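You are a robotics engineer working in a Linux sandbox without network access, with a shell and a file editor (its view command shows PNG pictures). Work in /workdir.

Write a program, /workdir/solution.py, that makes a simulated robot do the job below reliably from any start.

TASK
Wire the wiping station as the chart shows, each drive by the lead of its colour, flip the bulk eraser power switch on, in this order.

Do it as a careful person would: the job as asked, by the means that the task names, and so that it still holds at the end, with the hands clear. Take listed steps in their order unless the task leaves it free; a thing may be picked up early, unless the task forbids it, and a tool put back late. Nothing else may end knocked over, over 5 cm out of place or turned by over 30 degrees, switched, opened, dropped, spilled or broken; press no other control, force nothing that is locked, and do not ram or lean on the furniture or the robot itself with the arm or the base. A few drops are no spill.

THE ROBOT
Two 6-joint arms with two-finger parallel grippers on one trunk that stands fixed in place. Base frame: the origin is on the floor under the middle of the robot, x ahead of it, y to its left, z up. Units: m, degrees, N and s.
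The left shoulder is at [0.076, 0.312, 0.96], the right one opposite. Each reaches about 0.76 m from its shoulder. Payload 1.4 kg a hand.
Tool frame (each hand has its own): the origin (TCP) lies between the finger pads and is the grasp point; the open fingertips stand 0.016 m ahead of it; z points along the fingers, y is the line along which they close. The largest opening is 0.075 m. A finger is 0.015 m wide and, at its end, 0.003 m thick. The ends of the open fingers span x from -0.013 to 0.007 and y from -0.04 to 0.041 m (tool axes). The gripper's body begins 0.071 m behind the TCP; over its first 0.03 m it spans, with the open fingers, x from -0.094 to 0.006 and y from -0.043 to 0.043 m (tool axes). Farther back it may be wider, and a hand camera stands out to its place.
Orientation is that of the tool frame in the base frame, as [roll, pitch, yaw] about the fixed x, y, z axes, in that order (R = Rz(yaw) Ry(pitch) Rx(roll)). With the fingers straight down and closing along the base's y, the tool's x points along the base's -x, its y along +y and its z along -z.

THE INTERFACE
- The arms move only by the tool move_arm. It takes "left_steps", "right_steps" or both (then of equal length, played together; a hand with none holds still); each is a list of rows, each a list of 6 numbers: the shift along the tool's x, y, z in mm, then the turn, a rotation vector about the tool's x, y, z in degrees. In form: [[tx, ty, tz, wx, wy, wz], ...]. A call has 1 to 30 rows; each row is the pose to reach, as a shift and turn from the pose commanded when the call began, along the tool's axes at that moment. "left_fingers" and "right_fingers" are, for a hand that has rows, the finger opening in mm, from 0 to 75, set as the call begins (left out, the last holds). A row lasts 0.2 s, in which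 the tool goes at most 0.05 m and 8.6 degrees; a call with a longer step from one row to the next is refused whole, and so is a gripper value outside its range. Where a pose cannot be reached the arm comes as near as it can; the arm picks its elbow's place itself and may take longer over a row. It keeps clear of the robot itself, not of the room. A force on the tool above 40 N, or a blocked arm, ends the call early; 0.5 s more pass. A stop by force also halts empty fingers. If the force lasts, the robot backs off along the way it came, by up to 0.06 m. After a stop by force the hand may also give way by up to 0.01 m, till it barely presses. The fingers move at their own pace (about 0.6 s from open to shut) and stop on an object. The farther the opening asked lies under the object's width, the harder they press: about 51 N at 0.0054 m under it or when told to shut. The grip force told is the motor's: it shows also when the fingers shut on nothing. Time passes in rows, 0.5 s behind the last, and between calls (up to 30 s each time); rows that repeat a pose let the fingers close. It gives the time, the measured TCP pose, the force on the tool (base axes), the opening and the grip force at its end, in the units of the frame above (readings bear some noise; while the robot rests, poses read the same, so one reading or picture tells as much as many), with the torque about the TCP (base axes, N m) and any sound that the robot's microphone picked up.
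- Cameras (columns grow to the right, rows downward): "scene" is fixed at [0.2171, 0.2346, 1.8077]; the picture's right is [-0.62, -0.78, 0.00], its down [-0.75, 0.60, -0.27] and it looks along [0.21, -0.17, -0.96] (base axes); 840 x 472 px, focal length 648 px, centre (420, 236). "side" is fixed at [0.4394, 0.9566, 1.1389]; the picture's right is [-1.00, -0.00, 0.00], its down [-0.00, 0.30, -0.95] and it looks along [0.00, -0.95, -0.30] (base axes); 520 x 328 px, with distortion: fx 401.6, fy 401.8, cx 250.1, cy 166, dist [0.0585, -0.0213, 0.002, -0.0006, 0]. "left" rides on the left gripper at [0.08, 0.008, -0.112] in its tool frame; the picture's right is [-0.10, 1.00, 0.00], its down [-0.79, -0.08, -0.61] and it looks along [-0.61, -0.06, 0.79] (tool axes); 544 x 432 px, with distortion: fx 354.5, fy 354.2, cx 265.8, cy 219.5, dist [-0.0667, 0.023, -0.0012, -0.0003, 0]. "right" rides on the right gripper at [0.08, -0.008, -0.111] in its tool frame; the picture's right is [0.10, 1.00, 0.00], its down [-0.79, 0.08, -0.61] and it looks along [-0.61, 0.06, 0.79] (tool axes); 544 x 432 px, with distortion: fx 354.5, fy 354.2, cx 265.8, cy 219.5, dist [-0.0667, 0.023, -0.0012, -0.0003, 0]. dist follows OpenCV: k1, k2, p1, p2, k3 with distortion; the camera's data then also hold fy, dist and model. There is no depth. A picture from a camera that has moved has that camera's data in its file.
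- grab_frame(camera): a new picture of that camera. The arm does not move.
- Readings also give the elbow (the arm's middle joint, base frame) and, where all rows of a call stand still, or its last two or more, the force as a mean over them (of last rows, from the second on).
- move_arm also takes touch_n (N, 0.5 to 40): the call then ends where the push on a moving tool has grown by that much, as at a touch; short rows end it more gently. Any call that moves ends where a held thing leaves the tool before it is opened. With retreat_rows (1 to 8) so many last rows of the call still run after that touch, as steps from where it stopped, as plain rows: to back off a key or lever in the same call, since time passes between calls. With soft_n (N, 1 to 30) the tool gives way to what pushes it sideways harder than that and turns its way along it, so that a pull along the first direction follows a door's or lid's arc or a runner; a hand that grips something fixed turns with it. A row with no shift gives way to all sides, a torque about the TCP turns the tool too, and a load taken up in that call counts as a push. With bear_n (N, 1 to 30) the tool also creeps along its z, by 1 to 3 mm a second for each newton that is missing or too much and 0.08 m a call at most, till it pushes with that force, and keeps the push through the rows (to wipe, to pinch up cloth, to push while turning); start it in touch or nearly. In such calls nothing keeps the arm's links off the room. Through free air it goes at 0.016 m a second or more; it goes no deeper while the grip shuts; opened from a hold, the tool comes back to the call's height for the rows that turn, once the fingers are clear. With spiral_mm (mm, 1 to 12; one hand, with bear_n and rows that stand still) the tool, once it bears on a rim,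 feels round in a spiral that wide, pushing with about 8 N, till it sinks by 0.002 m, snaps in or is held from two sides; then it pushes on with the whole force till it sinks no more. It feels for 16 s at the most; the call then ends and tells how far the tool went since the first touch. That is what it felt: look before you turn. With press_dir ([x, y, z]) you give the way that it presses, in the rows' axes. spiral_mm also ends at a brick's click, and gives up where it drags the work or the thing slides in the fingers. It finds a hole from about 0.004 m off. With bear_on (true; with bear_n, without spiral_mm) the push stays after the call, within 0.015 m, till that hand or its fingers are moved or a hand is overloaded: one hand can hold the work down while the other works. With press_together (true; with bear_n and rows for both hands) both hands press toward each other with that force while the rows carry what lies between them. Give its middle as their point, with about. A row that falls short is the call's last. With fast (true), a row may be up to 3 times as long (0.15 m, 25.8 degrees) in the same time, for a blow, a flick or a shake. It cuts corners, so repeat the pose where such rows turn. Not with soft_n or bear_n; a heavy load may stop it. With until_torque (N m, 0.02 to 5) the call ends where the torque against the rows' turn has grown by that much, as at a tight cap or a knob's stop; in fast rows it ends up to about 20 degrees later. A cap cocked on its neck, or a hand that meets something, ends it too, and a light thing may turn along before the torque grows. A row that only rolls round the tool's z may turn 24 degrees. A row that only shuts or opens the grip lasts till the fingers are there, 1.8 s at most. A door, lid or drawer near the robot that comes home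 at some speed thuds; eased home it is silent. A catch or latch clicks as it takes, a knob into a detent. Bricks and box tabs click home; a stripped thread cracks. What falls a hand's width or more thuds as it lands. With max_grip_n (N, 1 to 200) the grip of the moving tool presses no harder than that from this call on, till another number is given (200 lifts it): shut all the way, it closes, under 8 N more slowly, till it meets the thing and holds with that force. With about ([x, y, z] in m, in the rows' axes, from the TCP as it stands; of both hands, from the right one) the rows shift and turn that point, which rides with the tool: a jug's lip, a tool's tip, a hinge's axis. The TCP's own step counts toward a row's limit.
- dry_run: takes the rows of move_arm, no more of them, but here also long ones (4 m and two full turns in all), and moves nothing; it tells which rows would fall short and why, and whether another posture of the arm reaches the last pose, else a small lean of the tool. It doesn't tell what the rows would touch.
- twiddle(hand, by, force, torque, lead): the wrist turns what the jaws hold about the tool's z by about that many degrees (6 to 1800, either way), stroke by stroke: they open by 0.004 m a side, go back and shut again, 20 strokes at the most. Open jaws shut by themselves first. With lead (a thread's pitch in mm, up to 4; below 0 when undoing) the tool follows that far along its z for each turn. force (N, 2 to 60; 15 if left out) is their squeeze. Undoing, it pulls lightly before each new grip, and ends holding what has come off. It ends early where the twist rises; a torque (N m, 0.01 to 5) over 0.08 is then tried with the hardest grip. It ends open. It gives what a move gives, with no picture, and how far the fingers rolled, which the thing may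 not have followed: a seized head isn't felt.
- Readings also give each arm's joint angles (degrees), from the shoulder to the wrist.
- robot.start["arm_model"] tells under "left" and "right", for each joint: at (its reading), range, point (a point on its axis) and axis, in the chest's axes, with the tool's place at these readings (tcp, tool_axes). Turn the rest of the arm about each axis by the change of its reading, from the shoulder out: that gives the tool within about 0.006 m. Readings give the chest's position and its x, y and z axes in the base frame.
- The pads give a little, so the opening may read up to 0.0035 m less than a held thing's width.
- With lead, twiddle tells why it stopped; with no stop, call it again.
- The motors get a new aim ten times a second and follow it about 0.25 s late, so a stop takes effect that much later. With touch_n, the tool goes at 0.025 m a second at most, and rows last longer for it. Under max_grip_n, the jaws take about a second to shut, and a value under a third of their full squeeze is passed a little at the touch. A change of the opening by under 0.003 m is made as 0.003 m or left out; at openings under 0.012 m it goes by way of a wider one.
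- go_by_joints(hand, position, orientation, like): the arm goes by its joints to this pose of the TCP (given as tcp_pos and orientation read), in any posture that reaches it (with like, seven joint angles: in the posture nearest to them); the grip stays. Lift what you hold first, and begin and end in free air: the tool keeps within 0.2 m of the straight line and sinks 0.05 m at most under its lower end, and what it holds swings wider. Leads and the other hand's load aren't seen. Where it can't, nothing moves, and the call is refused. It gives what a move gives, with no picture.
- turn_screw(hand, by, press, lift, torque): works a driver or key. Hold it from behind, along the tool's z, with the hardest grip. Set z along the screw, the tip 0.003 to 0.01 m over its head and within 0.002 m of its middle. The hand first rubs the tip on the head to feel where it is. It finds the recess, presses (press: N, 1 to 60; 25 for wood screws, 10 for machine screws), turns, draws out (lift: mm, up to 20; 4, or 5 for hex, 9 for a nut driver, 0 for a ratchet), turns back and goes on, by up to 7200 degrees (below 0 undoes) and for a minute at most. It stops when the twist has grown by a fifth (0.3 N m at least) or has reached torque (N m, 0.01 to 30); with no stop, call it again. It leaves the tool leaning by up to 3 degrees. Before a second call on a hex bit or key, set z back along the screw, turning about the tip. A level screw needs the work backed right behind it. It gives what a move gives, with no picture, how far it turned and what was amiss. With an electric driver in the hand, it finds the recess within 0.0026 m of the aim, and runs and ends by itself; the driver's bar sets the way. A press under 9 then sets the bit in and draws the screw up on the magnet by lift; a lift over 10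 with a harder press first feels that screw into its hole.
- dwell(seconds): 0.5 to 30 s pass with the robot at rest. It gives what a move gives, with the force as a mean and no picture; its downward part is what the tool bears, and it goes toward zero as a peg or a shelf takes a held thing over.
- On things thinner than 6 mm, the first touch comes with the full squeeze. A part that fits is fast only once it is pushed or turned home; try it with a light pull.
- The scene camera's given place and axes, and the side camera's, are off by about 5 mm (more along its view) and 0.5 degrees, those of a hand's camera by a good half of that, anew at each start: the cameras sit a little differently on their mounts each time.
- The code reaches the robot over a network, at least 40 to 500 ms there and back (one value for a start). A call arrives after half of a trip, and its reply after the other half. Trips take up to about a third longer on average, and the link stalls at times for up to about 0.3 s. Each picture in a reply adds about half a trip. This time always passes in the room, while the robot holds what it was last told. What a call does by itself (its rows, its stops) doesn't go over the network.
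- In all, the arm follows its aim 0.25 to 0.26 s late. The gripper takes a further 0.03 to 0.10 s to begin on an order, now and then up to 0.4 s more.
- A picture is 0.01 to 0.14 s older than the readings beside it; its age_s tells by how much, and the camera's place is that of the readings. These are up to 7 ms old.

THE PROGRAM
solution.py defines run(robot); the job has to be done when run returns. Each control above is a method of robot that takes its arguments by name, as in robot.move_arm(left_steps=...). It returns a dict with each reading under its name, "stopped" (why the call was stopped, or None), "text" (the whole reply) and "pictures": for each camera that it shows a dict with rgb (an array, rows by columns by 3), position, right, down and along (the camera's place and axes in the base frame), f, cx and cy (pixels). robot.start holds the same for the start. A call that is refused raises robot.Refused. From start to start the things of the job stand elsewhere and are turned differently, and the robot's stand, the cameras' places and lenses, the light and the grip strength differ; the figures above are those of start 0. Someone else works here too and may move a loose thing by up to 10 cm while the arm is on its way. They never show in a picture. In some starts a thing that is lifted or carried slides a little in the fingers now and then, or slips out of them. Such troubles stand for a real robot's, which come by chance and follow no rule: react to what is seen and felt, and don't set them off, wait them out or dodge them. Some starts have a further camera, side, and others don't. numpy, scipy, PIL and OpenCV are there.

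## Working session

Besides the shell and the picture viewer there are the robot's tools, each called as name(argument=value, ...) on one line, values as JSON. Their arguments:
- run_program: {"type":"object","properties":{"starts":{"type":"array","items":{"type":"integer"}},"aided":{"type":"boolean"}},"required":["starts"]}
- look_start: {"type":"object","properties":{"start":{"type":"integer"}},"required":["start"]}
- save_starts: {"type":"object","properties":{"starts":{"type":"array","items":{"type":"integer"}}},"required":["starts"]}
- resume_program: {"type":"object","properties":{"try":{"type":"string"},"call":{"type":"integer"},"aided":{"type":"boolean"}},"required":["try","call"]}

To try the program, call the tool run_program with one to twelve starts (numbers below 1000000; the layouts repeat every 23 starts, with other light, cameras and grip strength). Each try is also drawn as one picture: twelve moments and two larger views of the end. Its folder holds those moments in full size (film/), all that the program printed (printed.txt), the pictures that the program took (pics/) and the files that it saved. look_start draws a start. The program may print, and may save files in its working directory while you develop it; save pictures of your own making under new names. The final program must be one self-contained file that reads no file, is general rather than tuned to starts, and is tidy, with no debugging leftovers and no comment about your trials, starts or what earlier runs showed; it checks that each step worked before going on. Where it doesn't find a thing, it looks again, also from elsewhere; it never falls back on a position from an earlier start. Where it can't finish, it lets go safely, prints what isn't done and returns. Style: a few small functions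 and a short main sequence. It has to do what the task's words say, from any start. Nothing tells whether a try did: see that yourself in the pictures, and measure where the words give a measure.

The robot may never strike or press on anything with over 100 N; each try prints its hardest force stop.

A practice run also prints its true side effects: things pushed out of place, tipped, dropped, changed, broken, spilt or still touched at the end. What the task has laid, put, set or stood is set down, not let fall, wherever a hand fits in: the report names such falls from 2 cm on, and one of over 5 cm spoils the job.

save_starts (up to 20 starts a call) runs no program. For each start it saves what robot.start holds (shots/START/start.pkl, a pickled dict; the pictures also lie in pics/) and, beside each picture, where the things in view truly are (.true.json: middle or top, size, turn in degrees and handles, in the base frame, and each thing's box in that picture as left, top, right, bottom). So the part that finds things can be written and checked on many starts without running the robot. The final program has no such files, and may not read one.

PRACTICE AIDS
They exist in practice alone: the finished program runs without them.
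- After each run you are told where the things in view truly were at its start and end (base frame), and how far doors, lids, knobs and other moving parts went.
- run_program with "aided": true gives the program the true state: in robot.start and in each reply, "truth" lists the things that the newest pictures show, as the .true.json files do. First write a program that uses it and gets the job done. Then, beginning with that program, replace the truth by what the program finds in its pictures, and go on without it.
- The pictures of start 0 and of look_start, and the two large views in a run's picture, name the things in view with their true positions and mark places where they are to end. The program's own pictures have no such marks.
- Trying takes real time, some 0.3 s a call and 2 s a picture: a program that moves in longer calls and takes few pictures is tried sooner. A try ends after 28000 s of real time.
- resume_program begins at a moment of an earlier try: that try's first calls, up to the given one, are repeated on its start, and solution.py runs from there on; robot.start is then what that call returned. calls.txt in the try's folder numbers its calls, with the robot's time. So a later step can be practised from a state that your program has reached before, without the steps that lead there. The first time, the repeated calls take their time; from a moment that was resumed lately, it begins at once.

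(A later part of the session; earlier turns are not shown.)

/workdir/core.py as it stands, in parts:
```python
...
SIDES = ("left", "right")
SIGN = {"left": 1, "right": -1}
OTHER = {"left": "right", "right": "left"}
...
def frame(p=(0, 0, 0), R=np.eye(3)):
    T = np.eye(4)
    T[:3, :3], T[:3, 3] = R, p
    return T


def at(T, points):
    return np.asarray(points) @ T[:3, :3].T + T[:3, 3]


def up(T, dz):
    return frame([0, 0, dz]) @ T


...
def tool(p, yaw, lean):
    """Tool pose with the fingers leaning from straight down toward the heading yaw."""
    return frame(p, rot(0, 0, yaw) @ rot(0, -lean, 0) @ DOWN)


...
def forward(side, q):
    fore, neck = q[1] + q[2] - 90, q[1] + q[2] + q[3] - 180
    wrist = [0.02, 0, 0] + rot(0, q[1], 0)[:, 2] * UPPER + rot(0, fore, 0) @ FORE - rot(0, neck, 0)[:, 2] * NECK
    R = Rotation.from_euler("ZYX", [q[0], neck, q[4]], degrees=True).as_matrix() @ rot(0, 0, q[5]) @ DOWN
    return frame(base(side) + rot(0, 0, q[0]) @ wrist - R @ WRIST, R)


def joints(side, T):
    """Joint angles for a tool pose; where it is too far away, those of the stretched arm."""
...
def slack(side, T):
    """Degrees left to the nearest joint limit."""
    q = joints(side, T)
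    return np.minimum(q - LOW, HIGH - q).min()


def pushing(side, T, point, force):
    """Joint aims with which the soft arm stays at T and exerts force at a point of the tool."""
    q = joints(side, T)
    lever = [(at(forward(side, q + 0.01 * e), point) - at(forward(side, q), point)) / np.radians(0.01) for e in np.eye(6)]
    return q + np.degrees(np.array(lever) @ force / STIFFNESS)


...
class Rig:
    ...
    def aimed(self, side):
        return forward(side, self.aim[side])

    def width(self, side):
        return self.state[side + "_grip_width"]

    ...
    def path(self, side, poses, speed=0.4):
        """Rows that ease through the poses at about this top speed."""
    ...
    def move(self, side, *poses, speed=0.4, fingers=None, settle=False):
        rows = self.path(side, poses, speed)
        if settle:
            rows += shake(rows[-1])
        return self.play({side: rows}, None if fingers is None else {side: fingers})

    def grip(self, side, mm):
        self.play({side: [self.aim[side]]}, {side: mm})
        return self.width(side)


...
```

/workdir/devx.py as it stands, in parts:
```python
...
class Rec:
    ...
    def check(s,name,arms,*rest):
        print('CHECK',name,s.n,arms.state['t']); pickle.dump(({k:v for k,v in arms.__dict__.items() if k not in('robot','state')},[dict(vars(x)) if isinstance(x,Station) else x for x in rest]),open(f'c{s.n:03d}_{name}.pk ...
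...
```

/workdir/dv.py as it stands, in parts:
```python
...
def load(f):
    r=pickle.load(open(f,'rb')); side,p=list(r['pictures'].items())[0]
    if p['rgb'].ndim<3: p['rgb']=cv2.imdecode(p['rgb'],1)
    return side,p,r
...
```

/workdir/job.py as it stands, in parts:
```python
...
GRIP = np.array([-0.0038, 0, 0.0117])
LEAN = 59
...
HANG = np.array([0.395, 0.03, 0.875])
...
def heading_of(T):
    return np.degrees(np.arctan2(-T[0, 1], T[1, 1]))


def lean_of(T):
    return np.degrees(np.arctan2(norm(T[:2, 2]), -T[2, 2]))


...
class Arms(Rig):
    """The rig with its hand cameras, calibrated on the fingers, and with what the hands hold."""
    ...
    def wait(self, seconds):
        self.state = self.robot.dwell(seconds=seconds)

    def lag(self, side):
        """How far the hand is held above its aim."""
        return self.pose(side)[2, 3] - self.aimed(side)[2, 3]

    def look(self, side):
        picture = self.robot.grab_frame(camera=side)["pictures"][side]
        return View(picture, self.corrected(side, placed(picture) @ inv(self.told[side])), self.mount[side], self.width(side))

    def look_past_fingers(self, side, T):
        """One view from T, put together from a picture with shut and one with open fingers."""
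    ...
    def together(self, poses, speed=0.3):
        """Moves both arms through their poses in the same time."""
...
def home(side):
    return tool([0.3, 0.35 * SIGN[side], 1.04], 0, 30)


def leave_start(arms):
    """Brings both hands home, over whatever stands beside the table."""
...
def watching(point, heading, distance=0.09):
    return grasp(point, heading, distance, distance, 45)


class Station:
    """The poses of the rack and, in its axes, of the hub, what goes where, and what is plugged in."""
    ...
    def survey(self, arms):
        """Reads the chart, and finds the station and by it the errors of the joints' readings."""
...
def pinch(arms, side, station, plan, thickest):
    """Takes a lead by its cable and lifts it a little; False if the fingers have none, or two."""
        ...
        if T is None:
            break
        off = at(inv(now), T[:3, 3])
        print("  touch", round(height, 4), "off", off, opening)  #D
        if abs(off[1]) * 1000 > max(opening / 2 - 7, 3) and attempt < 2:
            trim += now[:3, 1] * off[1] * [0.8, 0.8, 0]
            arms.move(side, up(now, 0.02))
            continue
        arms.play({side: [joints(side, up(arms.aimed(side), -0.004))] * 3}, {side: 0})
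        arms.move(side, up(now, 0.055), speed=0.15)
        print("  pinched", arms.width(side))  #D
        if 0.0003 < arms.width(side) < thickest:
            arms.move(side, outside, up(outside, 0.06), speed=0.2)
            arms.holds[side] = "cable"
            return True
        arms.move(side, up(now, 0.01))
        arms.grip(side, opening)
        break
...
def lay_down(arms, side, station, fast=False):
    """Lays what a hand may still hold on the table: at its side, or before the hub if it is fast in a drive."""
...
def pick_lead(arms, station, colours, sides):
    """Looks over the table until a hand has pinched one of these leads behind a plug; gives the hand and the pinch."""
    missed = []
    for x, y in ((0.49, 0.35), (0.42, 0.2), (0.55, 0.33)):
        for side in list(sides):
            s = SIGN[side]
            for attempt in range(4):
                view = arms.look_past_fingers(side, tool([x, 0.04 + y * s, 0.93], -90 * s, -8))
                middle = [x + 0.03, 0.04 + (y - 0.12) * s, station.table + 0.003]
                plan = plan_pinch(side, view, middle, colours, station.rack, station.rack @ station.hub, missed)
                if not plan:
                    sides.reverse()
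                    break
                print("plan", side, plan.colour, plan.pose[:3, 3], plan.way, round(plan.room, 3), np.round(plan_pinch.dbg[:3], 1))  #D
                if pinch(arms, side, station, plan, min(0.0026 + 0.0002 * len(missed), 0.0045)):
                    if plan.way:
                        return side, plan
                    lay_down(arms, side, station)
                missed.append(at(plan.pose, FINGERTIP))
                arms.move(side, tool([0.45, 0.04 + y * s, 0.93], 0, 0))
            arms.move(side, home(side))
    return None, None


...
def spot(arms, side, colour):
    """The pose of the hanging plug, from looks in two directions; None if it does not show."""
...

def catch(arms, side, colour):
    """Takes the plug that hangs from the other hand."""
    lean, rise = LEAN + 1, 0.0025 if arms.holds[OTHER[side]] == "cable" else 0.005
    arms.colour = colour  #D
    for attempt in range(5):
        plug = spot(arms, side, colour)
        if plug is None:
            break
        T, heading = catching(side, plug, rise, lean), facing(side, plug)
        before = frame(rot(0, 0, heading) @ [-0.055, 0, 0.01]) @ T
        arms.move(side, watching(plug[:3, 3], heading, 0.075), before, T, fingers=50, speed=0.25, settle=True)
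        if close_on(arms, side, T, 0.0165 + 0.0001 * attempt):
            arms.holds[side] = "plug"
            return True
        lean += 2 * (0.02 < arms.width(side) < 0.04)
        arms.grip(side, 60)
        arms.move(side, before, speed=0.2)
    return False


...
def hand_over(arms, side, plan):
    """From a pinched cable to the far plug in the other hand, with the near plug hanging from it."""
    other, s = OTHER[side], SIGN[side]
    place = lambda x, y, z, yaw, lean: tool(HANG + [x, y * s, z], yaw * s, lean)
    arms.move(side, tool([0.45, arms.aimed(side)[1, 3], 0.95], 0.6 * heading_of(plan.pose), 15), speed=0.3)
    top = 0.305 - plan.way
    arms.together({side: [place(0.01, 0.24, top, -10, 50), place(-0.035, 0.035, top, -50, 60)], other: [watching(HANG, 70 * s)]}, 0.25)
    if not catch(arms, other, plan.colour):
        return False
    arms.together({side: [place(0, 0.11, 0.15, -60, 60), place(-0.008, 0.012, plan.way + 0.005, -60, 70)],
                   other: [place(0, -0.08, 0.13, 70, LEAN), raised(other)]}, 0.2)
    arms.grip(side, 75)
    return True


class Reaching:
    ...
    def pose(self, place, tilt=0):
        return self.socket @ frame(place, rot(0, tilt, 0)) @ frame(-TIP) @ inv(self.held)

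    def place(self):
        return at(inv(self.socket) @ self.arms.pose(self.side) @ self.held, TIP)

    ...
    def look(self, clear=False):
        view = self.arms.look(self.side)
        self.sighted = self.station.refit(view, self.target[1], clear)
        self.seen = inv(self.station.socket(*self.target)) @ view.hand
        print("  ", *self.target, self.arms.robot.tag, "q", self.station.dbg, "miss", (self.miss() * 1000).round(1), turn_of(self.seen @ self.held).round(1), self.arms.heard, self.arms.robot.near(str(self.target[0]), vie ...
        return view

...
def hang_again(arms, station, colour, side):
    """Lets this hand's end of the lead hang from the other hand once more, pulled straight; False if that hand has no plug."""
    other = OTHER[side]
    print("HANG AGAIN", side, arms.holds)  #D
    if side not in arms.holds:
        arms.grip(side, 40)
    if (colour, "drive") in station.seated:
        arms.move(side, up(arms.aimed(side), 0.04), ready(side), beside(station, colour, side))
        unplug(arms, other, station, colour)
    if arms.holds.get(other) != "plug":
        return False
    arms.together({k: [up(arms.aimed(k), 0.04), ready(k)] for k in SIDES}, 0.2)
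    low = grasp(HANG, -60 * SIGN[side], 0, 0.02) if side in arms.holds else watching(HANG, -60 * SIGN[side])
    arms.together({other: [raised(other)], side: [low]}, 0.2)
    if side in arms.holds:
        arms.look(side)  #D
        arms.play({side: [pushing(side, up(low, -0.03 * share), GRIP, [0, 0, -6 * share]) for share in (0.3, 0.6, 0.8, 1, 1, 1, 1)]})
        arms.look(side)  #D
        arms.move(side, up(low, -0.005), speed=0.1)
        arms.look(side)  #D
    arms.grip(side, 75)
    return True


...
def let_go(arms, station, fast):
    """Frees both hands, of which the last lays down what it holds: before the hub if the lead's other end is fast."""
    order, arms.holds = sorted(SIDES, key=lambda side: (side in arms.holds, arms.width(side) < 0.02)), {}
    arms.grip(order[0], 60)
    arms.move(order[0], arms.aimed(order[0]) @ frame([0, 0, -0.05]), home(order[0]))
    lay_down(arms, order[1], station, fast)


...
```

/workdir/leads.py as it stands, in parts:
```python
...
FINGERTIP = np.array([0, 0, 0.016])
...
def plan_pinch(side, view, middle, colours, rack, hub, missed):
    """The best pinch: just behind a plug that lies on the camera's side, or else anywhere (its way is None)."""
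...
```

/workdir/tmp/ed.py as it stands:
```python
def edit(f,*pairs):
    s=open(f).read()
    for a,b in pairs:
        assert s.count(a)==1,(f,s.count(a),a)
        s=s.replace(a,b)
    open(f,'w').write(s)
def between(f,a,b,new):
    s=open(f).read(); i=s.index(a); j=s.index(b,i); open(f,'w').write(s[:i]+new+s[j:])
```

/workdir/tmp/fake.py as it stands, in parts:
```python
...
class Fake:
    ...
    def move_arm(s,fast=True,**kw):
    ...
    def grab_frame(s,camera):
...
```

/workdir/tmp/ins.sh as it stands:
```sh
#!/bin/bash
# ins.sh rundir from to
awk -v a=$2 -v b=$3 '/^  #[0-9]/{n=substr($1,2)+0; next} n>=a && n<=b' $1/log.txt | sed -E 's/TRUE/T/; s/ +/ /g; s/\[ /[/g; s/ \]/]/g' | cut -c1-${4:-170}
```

```bash
cd /workdir; cat > tmp/rec.py <<'E'
import sys,pickle,numpy as np
f=open(sys.argv[1]+'/rec.pkl','rb'); a,b=int(sys.argv[2]),int(sys.argv[3]); n=0
while n<=b:
    try: name,k,r=pickle.load(f)
    except EOFError: break
    if n>=a and name!='grab_frame':
        print(n,name,{x:(len(y) if 'steps' in x else y) for x,y in k.items()},'L',r.get('left_joint angles'),'R',r.get('right_joint angles'))
        t=r.get('text','')
        if 'reach' in t or r.get('stopped'): print('    ',[l for l in t.split('\n') if 'reach' in l or 'stopped' in l])
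    n+=1
E
python3 tmp/rec.py runs/028_start57 611 628 | cut -c1-420;  python3 tmp/rec.py runs/028_start54 392 424 | cut -c1-420; bash tmp/ins.sh runs/028_start54 385 425
```

```text
611 move_arm {'fast': True, 'left_steps': 7, 'right_steps': 7} L [47.2, -14.9, 0.0, 115.4, 20.8, 107.4, 8.8] R [44.1, -7.2, 0.0, 122.3, 19.6, 88.7, -4.5]
612 move_arm {'fast': True, 'right_fingers': 75, 'right_steps': 1} L [47.2, -14.9, 0.0, 115.4, 20.6, 108.2, 9.3] R [44.0, -7.4, 0.0, 122.1, 20.0, 88.7, -4.5]
613 dwell {'seconds': 3} L [47.3, -14.8, 0.0, 115.5, 20.6, 108.3, 9.3] R [44.0, -7.5, 0.0, 122.0, 20.1, 88.7, -4.5]
615 move_arm {'fast': True, 'right_fingers': 75, 'right_steps': 6} L [47.3, -14.8, 0.0, 115.6, 20.5, 108.3, 9.3] R [22.0, 26.2, 0.0, 75.6, 65.3, 48.3, -77.6]
617 move_arm {'fast': True, 'right_fingers': 50, 'right_steps': 30} L [47.4, -14.8, 0.0, 115.7, 20.5, 108.3, 9.4] R [45.6, 7.8, 0.0, 105.1, 34.7, 91.6, -10.7]
     ['right hand out of reach, approached as far as the arm can: row 10 (row 10: the arm would meet the other arm; short by 0.011 m and 9.0 degrees)']
618 move_arm {'fast': True, 'right_fingers': 0, 'right_steps': 1} L [47.4, -14.8, 0.0, 115.8, 20.5, 108.3, 9.4] R [45.7, 7.5, 0.0, 105.8, 33.9, 91.9, -10.2]
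620 move_arm {'fast': True, 'right_fingers': 60, 'right_steps': 1} L [47.4, -14.8, 0.0, 115.8, 20.5, 108.3, 9.4] R [45.6, 7.5, 0.0, 105.8, 33.9, 91.9, -10.2]
621 move_arm {'fast': True, 'right_steps': 9} L [47.4, -14.8, 0.0, 115.8, 20.5, 108.3, 9.4] R [41.8, 4.4, 0.0, 140.3, -20.7, 85.8, 28.6]
622 move_arm {'fast': True, 'right_fingers': 75, 'right_steps': 9} L [47.4, -14.7, 0.0, 115.8, 20.5, 108.3, 9.4] R [21.5, 23.7, 0.0, 80.3, 60.8, 48.0, -76.4]
623 dwell {'seconds': 3} L [47.4, -14.7, 0.0, 115.9, 20.5, 108.3, 9.4] R [21.5, 23.8, 0.0, 80.2, 63.4, 47.2, -79.0]
625 move_arm {'fast': True, 'right_fingers': 75, 'right_steps': 6} L [47.5, -14.7, 0.0, 115.9, 20.4, 108.3, 9.4] R [44.6, -8.7, 0.0, 123.2, 19.0, 88.3, -5.7]
627 move_arm {'fast': True, 'right_fingers': 50, 'right_steps': 20} L [47.5, -14.7, 0.0, 116.0, 20.4, 108.4, 9.4] R [39.2, 15.9, 0.0, 129.7, -23.7, 83.5, 28.4]
628 move_arm {'fast': True, 'right_fingers': 0, 'right_steps': 1} L [47.5, -14.7, 0.0, 116.0, 20.4, 108.4, 9.4] R [39.2, 15.9, 0.0, 129.7, -23.7, 83.6, 28.4]
392 dwell {'seconds': 3} L [12.6, 18.9, 0.0, 88.8, 67.4, 47.8, -76.2] R [44.1, -8.2, 0.0, 99.0, 26.6, 84.2, -5.6]
394 move_arm {'fast': True, 'left_fingers': 75, 'left_steps': 6} L [36.7, -16.4, 0.0, 129.8, 24.3, 87.3, 0.2] R [44.2, -8.2, 0.0, 99.0, 26.6, 84.1, -5.6]
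396 move_arm {'fast': True, 'left_fingers': 75, 'left_steps': 1} L [36.7, -16.9, 0.0, 129.9, 24.2, 89.3, 2.1] R [44.2, -8.1, 0.0, 99.1, 26.6, 84.1, -5.6]
398 move_arm {'fast': True, 'left_fingers': 75, 'left_steps': 6} L [12.4, 18.4, 0.0, 87.6, 66.9, 48.3, -74.0] R [44.2, -8.1, 0.0, 99.2, 26.5, 84.1, -5.6]
400 move_arm {'fast': True, 'left_fingers': 75, 'left_steps': 1} L [13.1, 13.1, 0.0, 92.4, 68.9, 47.6, -75.9] R [44.3, -8.1, 0.0, 99.3, 26.5, 84.1, -5.6]
402 move_arm {'fast': True, 'left_fingers': 75, 'left_steps': 6} L [41.4, -23.3, 0.0, 129.0, 31.7, 90.6, 3.4] R [44.3, -8.0, 0.0, 99.3, 26.5, 84.1, -5.6]
404 move_arm {'fast': True, 'left_fingers': 75, 'left_steps': 1} L [31.0, -21.5, 0.0, 134.2, 25.3, 87.6, 0.2] R [44.3, -8.0, 0.0, 99.4, 26.4, 84.1, -5.6]
406 move_arm {'fast': True, 'left_fingers': 75, 'left_steps': 6} L [7.6, 18.6, 0.0, 91.5, 67.2, 47.8, -80.6] R [44.3, -8.0, 0.0, 99.4, 26.4, 84.1, -5.6]
408 move_arm {'fast': True, 'left_fingers': 75, 'left_steps': 1} L [10.9, 25.4, 0.0, 71.0, 76.4, 47.1, -79.6] R [44.3, -8.0, 0.0, 99.4, 26.4, 84.1, -5.7]
410 move_arm {'fast': True, 'left_fingers': 75, 'left_steps': 6} L [32.7, -11.7, 0.0, 118.9, 30.6, 85.4, -1.7] R [44.3, -8.0, 0.0, 99.4, 26.4, 84.1, -5.7]
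412 move_arm {'fast': True, 'right_steps': 8, 'left_steps': 8} L [34.7, -14.2, 0.0, 124.8, 27.7, 88.0, 0.9] R [56.8, 3.0, 0.0, 91.1, 27.0, 102.5, 6.9]
     ['right hand out of reach, approached as far as the arm can: row 4 (row 4: the arm would meet the other arm; short by 0.015 m and 2.0 degrees)']
413 go_by_joints {'hand': 'left', 'position': [0.3299, 0.1052, 0.9775], 'orientation': [-177.2, 41.7, 146.6]} L [34.6, -14.2, 0.0, 124.8, 27.5, 88.0, 0.9] R [56.8, 3.0, 0.0, 91.1, 27.0, 102.9, 7.4]
414 move_arm {'fast': True, 'left_fingers': 75, 'left_steps': 1} L [34.6, -14.2, 0.0, 124.8, 27.5, 88.0, 0.9] R [56.8, 3.0, 0.0, 91.0, 27.0, 102.9, 7.4]
     ['left hand out of reach, approached as far as the arm can: row 1 (row 1: the arm would meet the other arm; short by 0.047 m and 2.0 degrees)']
415 dwell {'seconds': 3} L [34.6, -14.2, 0.0, 124.8, 27.5, 88.0, 0.9] R [56.8, 3.0, 0.0, 91.0, 27.0, 102.9, 7.4]
417 move_arm {'fast': True, 'left_fingers': 75, 'left_steps': 6} L [16.6, 19.3, 0.0, 93.3, 58.0, 48.6, -70.1] R [56.9, 3.1, 0.0, 90.8, 27.0, 102.9, 7.4]
419 move_arm {'fast': True, 'left_fingers': 75, 'left_steps': 1} L [12.0, 19.4, 0.0, 90.1, 65.5, 47.8, -75.6] R [56.9, 3.1, 0.0, 90.7, 27.0, 102.9, 7.5]
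421 move_arm {'fast': True, 'left_fingers': 75, 'left_steps': 6} L [36.6, -16.9, 0.0, 130.1, 25.2, 89.0, 1.9] R [56.9, 3.2, 0.0, 90.6, 27.0, 103.0, 7.5]
423 move_arm {'fast': True, 'left_fingers': 50, 'left_steps': 16} L [31.0, 8.3, 0.0, 149.1, -32.9, 82.7, -3.4] R [57.0, 3.2, 0.0, 90.5, 27.1, 103.1, 7.5]
424 move_arm {'fast': True, 'left_fingers': 0, 'left_steps': 1} L [31.0, 8.3, 0.0, 149.1, -33.0, 82.7, -3.4] R [57.0, 3.2, 0.0, 90.5, 27.1, 103.1, 7.5]
 touch 0.7367 off [-0.005 0.0005 0.] 36.0
 pinched 0.002
 hang [0.4721 -0.0401 0.7902] 0 2 [0.39 0.49] 393_lspot 
 hang [0.4467 -0.0236 0.9302] -120 4 [0.76 0.68] 395_lspot 
 hang [0.4287 -0.0082 0.9388] -143 2 [0.76 0.6] 397_lspot 
 hang [0.4717 -0.0382 0.7914] 2 3 [0.39 0.48] 399_lspot 
 hang [0.3329 -0.035 0.9236] -17 0 [0.45 0.28] 401_lspot 
 hang [0.4265 -0.0099 0.9305] -139 3 [0.62 0.66] 403_lspot 
 hang [0.4631 0.0367 0.8748] -139 26 [0.48 0.55] 405_lspot 
 hang [0.4714 -0.0139 0.8283] 7 3 [0.35 0.37] 407_lspot 
 hang [0.4928 -0.0549 0.9186] -3 27 [0.85 0.59] 409_lspot 
 hang [0.4617 -0.0346 0.9291] -118 5 [0.71 0.7] 411_lspot 
 cross [0.4941 -0.0688 0.9139] -11 [-15. -28. 4.] 0.4
 present [0. 0. -25.] [-0.0991 0.0988 -0.0389]
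REFUSED go_by_joints present it found no way there; nothing moved
REFUSED go_by_joints spot it found no way there; nothing moved
 hang [0.3889 0.0824 0.8463] -60 4 [1.04 0.69] 416_lspot 
 hang [0.3978 0.0607 0.8479] -60 1 [0.93 1.2] 418_lspot 
 cross [0.3961 0.0746 0.8484] -52 [-3. -4. 0.] 17.0
 hang [0.3849 0.0624 0.847] -50 1 [0.86 1.18] 420_lspot 
 hang [0.4038 0.056 0.8278] -90 2 [0.7 0.92] 422_lspot 
 cross [0.3853 0.0699 0.849] -44 [2. 2. 0.] 5.9
CAUGHT 0.016 [-8. 0. -0.] 425_lclose_on [-0. 0.5 0.] 
```

```bash
cd /workdir; cp job.py old/job_028b.py; cat assemble.py; python3 - <<'E'
from job import *
for s,side in ((1,'left'),(-1,'right')):
    for x in (.42,.46,.5):
        for y in (.25,.33,.4):
            print(side,x,y,[round(slack(side,tool([x,.04+y*s,z],h*s,le))) for z,h,le in ((1.1,-10,50),(1.1,10,50),(1.12,0,50),(1.1,0,40))],end=' | ')
        print()
    for z in (.08,0,-.03):
        print('fork',[round(slack(side,tool(HANG+[dx,0,z],h*s,78)@frame([0,0,.02]))) for dx in(-.03,0,.03) for h in (-60,-45)], at(tool(HANG+[0,0,z],-60*s,78)@frame([0,0,.02]),[[.1,0,-.11],[0,0,-.17]]).round(3).tolist())
E
```

```text
"""assemble.py dbg|clean [extra.py] -> solution.py"""
import sys,re
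HEAD='"""Wires the wiping station as its chart shows, then flips the eraser\'s power switch on."""\n'
mode=sys.argv[1]; head=[]; body=[]
for m in ('core','vis','station','leads','plug','chart','job'):
    L=[]
    for l in open(m+'.py').read().split('\n'):
        if re.match(r'from (core|vis|station|leads|plug|chart) import',l): continue
        if re.match(r'(from|import) ',l): head.append(l); continue
        if l.endswith('#D') and mode=='clean': continue
        L.append(l)
    body.append('\n'.join(L).strip('\n'))
std=sorted(l for l in set(head) if re.search('collections|contextlib|copy|itertools',l)); third=sorted(set(head)-set(std),key=lambda l:(l[0]=='f',l))
out=HEAD+'\n'.join(std)+'\n\n'+'\n'.join(third)+'\n\n'+'\n\n\n'.join(body)+'\n'
if mode!='clean': out+='\n'+open('devx.py').read()
for f in sys.argv[2:]: out+='\n'+open(f).read()
open('solution.py','w').write(out); print(len(out.split('\n')),'lines')
left 0.42 0.25 [45, 44, 41, 31] | left 0.42 0.33 [42, 46, 40, 30] | left 0.42 0.4 [37, 45, 38, 28] | 
left 0.46 0.25 [46, 46, 42, 31] | left 0.46 0.33 [43, 47, 41, 30] | left 0.46 0.4 [39, 46, 39, 27] | 
left 0.5 0.25 [46, 46, 42, 29] | left 0.5 0.33 [43, 47, 41, 28] | left 0.5 0.4 [38, 46, 38, 24] | 
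fork [29, 27, 35, 32, 41, 38] [[0.341, 0.124, 0.876], [0.322, 0.157, 0.986]]
fork [18, 15, 22, 18, 26, 21] [[0.341, 0.124, 0.796], [0.322, 0.157, 0.906]]
fork [9, 5, 14, 10, 19, 14] [[0.341, 0.124, 0.766], [0.322, 0.157, 0.876]]
right 0.42 0.25 [46, 41, 40, 30] | right 0.42 0.33 [45, 44, 41, 31] | right 0.42 0.4 [42, 46, 40, 30] | 
right 0.46 0.25 [47, 42, 41, 29] | right 0.46 0.33 [46, 46, 42, 31] | right 0.46 0.4 [44, 47, 42, 30] | 
right 0.5 0.25 [47, 42, 40, 27] | right 0.5 0.33 [46, 46, 42, 29] | right 0.5 0.4 [44, 47, 41, 28] | 
fork [37, 36, 43, 41, 47, 44] [[0.341, -0.064, 0.876], [0.322, -0.097, 0.986]]
fork [22, 20, 25, 23, 29, 26] [[0.341, -0.064, 0.796], [0.322, -0.097, 0.906]]
fork [14, 13, 18, 16, 22, 20] [[0.341, -0.064, 0.766], [0.322, -0.097, 0.876]]
```

```bash
cd /workdir
cat > tmp/e1.py <<'E'
import sys; sys.path.insert(0,'tmp')
from ed import *
edit('job.py',
('''        arms.play({side: [joints(side, up(arms.aimed(side), -0.004))] * 3}, {side: 0})
''','''        if not arms.play({side: [joints(side, up(arms.aimed(side), -0.004))] * 3}, {side: 0}):
            arms.grip(side, 0)
'''),
('''                    if plan.way:
                        return side, plan''','''                    if plan.way and arms.width(side) > 0.0011:
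                        return side, plan'''),
('''def catch(arms, side, colour):
    """Takes the plug that hangs from the other hand."""
    lean, rise = LEAN + 1, 0.0025 if arms.holds[OTHER[side]] == "cable" else 0.005
''','''def tug(arms, side, T):
    """Pulls down from T on the lead that hangs from the other hand, which takes its kinks out, and lets go."""
    force = {"cable": 3, "plug": 6}[arms.holds[OTHER[side]]] * np.array([0.3, 0.6, 0.8, 1, 1, 1, 1])
    arms.play({side: [pushing(side, up(T, -0.005 * f), GRIP, [0, 0, -f]) for f in force]})
    arms.look(side)  #D
    arms.move(side, T, speed=0.1)
    arms.grip(side, 75)


def comb(arms, side, plug):
    """Closes the fingers loosely round a hanging cable, slides them down onto its plug and tugs."""
    print("COMB", side)  #D
    fork = tool(np.r_[at(plug, [0, 0, 0.03])[:2], plug[2, 3] + 0.02], -60 * SIGN[side], 75) @ frame([0, 0, 0.02])
    arms.move(side, up(fork, 0.06) @ frame([0, 0, -0.07]), up(fork, 0.06), fingers=75, speed=0.25)
    arms.grip(side, 6)
    arms.look(side)  #D
    arms.move(side, fork, speed=0.1)
    tug(arms, side, fork)
    arms.move(side, fork @ frame([0, 0, -0.07]), speed=0.2)


def catch(arms, side, colour):
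    """Takes the plug that hangs from the other hand."""
    lean, rise = LEAN + 1, 0.0025 if arms.holds[OTHER[side]] == "cable" else 0.005
'''),
('''        lean += 2 * (0.02 < arms.width(side) < 0.04)
        arms.grip(side, 60)
        arms.move(side, before, speed=0.2)
''','''        lean += 1.5 * (not 0.005 < arms.width(side) < 0.02)
        arms.grip(side, 60)
        arms.move(side, before, speed=0.2)
        if lean_of(plug) < 165 and attempt in (0, 2):
            comb(arms, side, plug)
'''),
('''    if side in arms.holds:
        arms.look(side)  #D
        arms.play({side: [pushing(side, up(low, -0.03 * share), GRIP, [0, 0, -6 * share]) for share in (0.3, 0.6, 0.8, 1, 1, 1, 1)]})
        arms.look(side)  #D
        arms.move(side, up(low, -0.005), speed=0.1)
        arms.look(side)  #D
    arms.grip(side, 75)
    return True
''','''    if side in arms.holds:
        tug(arms, side, low)
    return True
'''),
('''    arms.move(side, tool([0.45, arms.aimed(side)[1, 3], 0.95], 0.6 * heading_of(plan.pose), 15), speed=0.3)
    top = 0.305 - plan.way
    arms.together({side: [place(0.01, 0.24, top, -10, 50), place(-0.035, 0.035, top, -50, 60)], other: [watching(HANG, 70 * s)]}, 0.25)
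''','''    (x, y), top = arms.aimed(side)[:2, 3].clip([0.42, -0.31], [0.5, 0.39]), 0.305 - plan.way
    arms.move(side, tool([x, y, 0.95], 0.6 * heading_of(plan.pose), 15), tool([x, y, 1.12], 0, 50), speed=0.25)
    arms.robot.grab_frame(camera="scene")  #D
    arms.wait(1)
    arms.robot.grab_frame(camera="scene")  #D
    arms.together({side: [place(-0.01, 0.24, top, -10, 50), place(-0.035, 0.035, top, -50, 60)], other: [watching(HANG, 70 * s)]}, 0.25)
'''))
E
python3 tmp/e1.py
cat > tmp/x29.py <<'E'
CAP=420
N=int(os.getcwd().split('start')[-1]) if not os.environ.get('FAKE') else int(os.environ.get('N',48))
VAR=0; LEANS=None
touch0=touch_table
def touch_table(arms, side, T):
    if VAR==0: return touch0(arms,side,T)
    F={1:8,2:8,3:14,4:4}[VAR]
    give = T[2, 3] - forward(side, pushing(side, T, FINGERTIP, [0, 0, -F]))[2, 3]
    rows=arms.path(side,[T],0.06)+[pushing(side,T,FINGERTIP,[0,0,-F*s]) for s in (.25,.5,.75)]
    for depth in (0.003, 0.009, 0.015):
        arms.play({side: rows+[pushing(side,up(T,-depth),FINGERTIP,[0,0,-F])]*2}); rows=[]
        if arms.lag(side) > 0.85 * give + 0.001: break
    return min(at(arms.pose(side), [[0.006, 0, 0.016], [-0.007, 0, 0.016]])[:, 2])
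product0=product
def product(*a,**k):
    if LEANS and len(a)==3 and a[-1]==(0,180): return product0(a[0],LEANS,(0,))
    return product0(*a,**k)
def pinch_test(arms,station,side,colour):
    global VAR,LEANS
    s=SIGN[side]; x,y=.55,.33
    play=arms.play
    def hooked(paths,fingers=None):
        caller=sys._getframe(1).f_code.co_name
        if caller=='pinch':
            print('PRE',np.round(lean_of(arms.pose(side)),1),'roll',np.degrees(arms.pose(side)[2,1]).round(1),'lag',round(arms.lag(side),4))
            arms.state=arms.robot.move_arm(**{side+'_steps':[[0]*6]},max_grip_n=20 if VAR==2 else 200)
        r=play(paths,fingers)
        if caller=='pinch':
            print('POST',arms.width(side),np.round(lean_of(arms.pose(side)),1),'roll',np.degrees(arms.pose(side)[2,1]).round(1),'lag',round(arms.lag(side),4),'tip',round(min(at(arms.pose(side), [[0.006, 0, 0.016], [-0.007, 0, 0.016]])[:, 2]),4)); arms.look(side)
        return r
    arms.play=hooked
    for k in range(40):
        VAR=(k+N)%5; LEANS=(30,) if k//5%3<2 else (40,) if N%2 else (20,)
        view = arms.look_past_fingers(side, tool([x, 0.04 + y * s, 0.93], -90 * s, -8))
        middle = [x + 0.03, 0.04 + (y - 0.12) * s, station.table + 0.003]
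        plan = plan_pinch(side, view, middle, [colour], station.rack, station.rack @ station.hub, [])
        if not plan: LEANS=(40,); plan = plan_pinch(side, view, middle, [colour], station.rack, station.rack @ station.hub, [])
        if not plan: print('no plan'); return
        print('VAR',VAR); print("plan", side, plan.colour, plan.pose[:3, 3], plan.way, round(plan.room, 3), np.round(plan_pinch.dbg[:3], 1))
        pinch(arms, side, station, plan, 0)
        arms.move(side, tool([0.45, 0.04 + y * s, 0.93], 0, 0))
catch0=catch
def catch(arms,side,colour):
    if COMB:
        plug=spot(arms,side,colour)
        if plug is not None: comb(arms,side,plug)
    return catch0(arms,side,colour)
spots0=cable_spots
def cable_spots(labels,colour):
    for p,h,w,r in spots0(labels,colour):
        if not SHORT or w<0.056: yield p,h,w,r
SHORT=False; COMB=False
def job_run(robot):
    global SHORT,COMB
    arms, station = Arms(robot), Station()
    leave_start(arms); station.survey(arms); robot.check("cal", arms, station)
    if N in (48,52,51,22): return pinch_test(arms,station,'left','red')
    if N in (15,3): return pinch_test(arms,station,'right','blue')
    seq=[('white','right'),('orange','right'),('green','left')] if N%23==8 else [('orange','right'),('blue','right'),('green','left')]
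    for k,(colour,sd) in enumerate(seq):
        SHORT=k==2; COMB=k==2 or k==0 and N<40
        side, plan = pick_lead(arms, station, [colour], [sd,OTHER[sd]])
        if not plan: continue
        if k==1: lay_down(arms,side,station); continue
        try:
            if hand_over(arms,side,plan): catch(arms,side,colour)
        except Lost: print('LOST')
        robot.grab_frame(camera="scene")
        if k==0:
            arms.holds={}; arms.grip(side,60); arms.move(side, arms.aimed(side) @ frame([0, 0, -0.05]), home(side)); lay_down(arms,OTHER[side],station)
        else: let_go(arms,station,False)
E
python3 assemble.py dbg; python3 tmp/fake.py 4 0.005 1 2>&1 | tail -3 | cut -c1-200; python3 assemble.py dbg tmp/x29.py; for n in 48 31; do N=$n timeout 280 python3 tmp/fake.py 4 0.005 1 2>&1 | tail -12 | cut -c1-160; done
```

```text
1373 lines
SWITCH 8  0 -0.0022335271297711785
Not done: all leads are wired, but the switch is still off.
t 871.4999999999956 calls 384 pics 203
1445 lines
  pinched 0.002
LOW SLACK left 1.0 hooked:1400 < look_past_fingers:713 < pinch_test:1407 < job_run:1430 <
LOW SLACK left 1.0 hooked:1400 < look_past_fingers:715 < pinch_test:1407 < job_run:1430 <
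VAR 2
plan left red [0.5644 0.3495 0.7539] 0.07600000000000004 0.04 [ 3.4 82.3 30. ]
LOW SLACK left 1.0 hooked:1400 < pinch:846 < pinch_test:1413 < job_run:1430 < run:1371
  touch 0.7373 off [-0.0084 -0.0209  0.0059] 36.0
  touch 0.7373 off [-0.0078 -0.0045  0.007 ] 36.0
PRE 27.3 roll 4.6 lag 0.0386
POST 0.002 27.3 roll 4.6 lag 0.0426 tip 0.7373
  pinched 0.002
t 943.1999999999961 calls 567 pics 170
  cross [0.3952 0.0347 0.8716] -136 [-5.  6. -0.] 1.0
  present [ 0.  0. 65.] [-0.0002 -0.0047  0.0034]
  hang [0.3709 0.0169 0.89  ] -125 8 [1 1] 204_lspot 
  hang [0.3649 0.0132 0.9034] -31 12 [1 1] 206_lspot 
  cross [0.3649 0.0132 0.9034] -31 [-1. 12. -0.] 1.0
COMB left
  hang [0.4021 0.0178 0.8796] -52 27 [1 1] 218_lspot 
  hang [0.383  0.0352 0.8852] -70 10 [1 1] 220_lspot 
  cross [0.383  0.0352 0.8852] -70 [-9. -5.  0.] 1.0
CAUGHT 0.016 [ 1.7  0.  -1.1] 223_lclose_on [ 0.  0. -0.] 
LAY DOWN right
t 326.3000000000008 calls 158 pics 71
```

```bash
cd /workdir; python3 - <<'E'
from job import *
for x,y in ((.49,.35),(.42,.2),(.55,.33),(.52,.3),(.51,.27)): print(x,y,[round(slack(k,tool([x,.04+y*SIGN[k],.93],-90*SIGN[k],-8))) for k in SIDES])
E
sed -i 's/(0.42, 0.2), (0.55, 0.33))/(0.42, 0.2), (0.51, 0.27))/' job.py; sed -i 's/x,y=.55,.33/x,y=.49,.35/; s/^CAP=420/CAP=400/' tmp/x29.py; python3 assemble.py dbg tmp/x29.py
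```

```text
0.49 0.35 [14, 12]
0.42 0.2 [17, 11]
0.55 0.33 [-4, -10]
0.52 0.3 [7, 2]
0.51 0.27 [8, 2]
1445 lines
```

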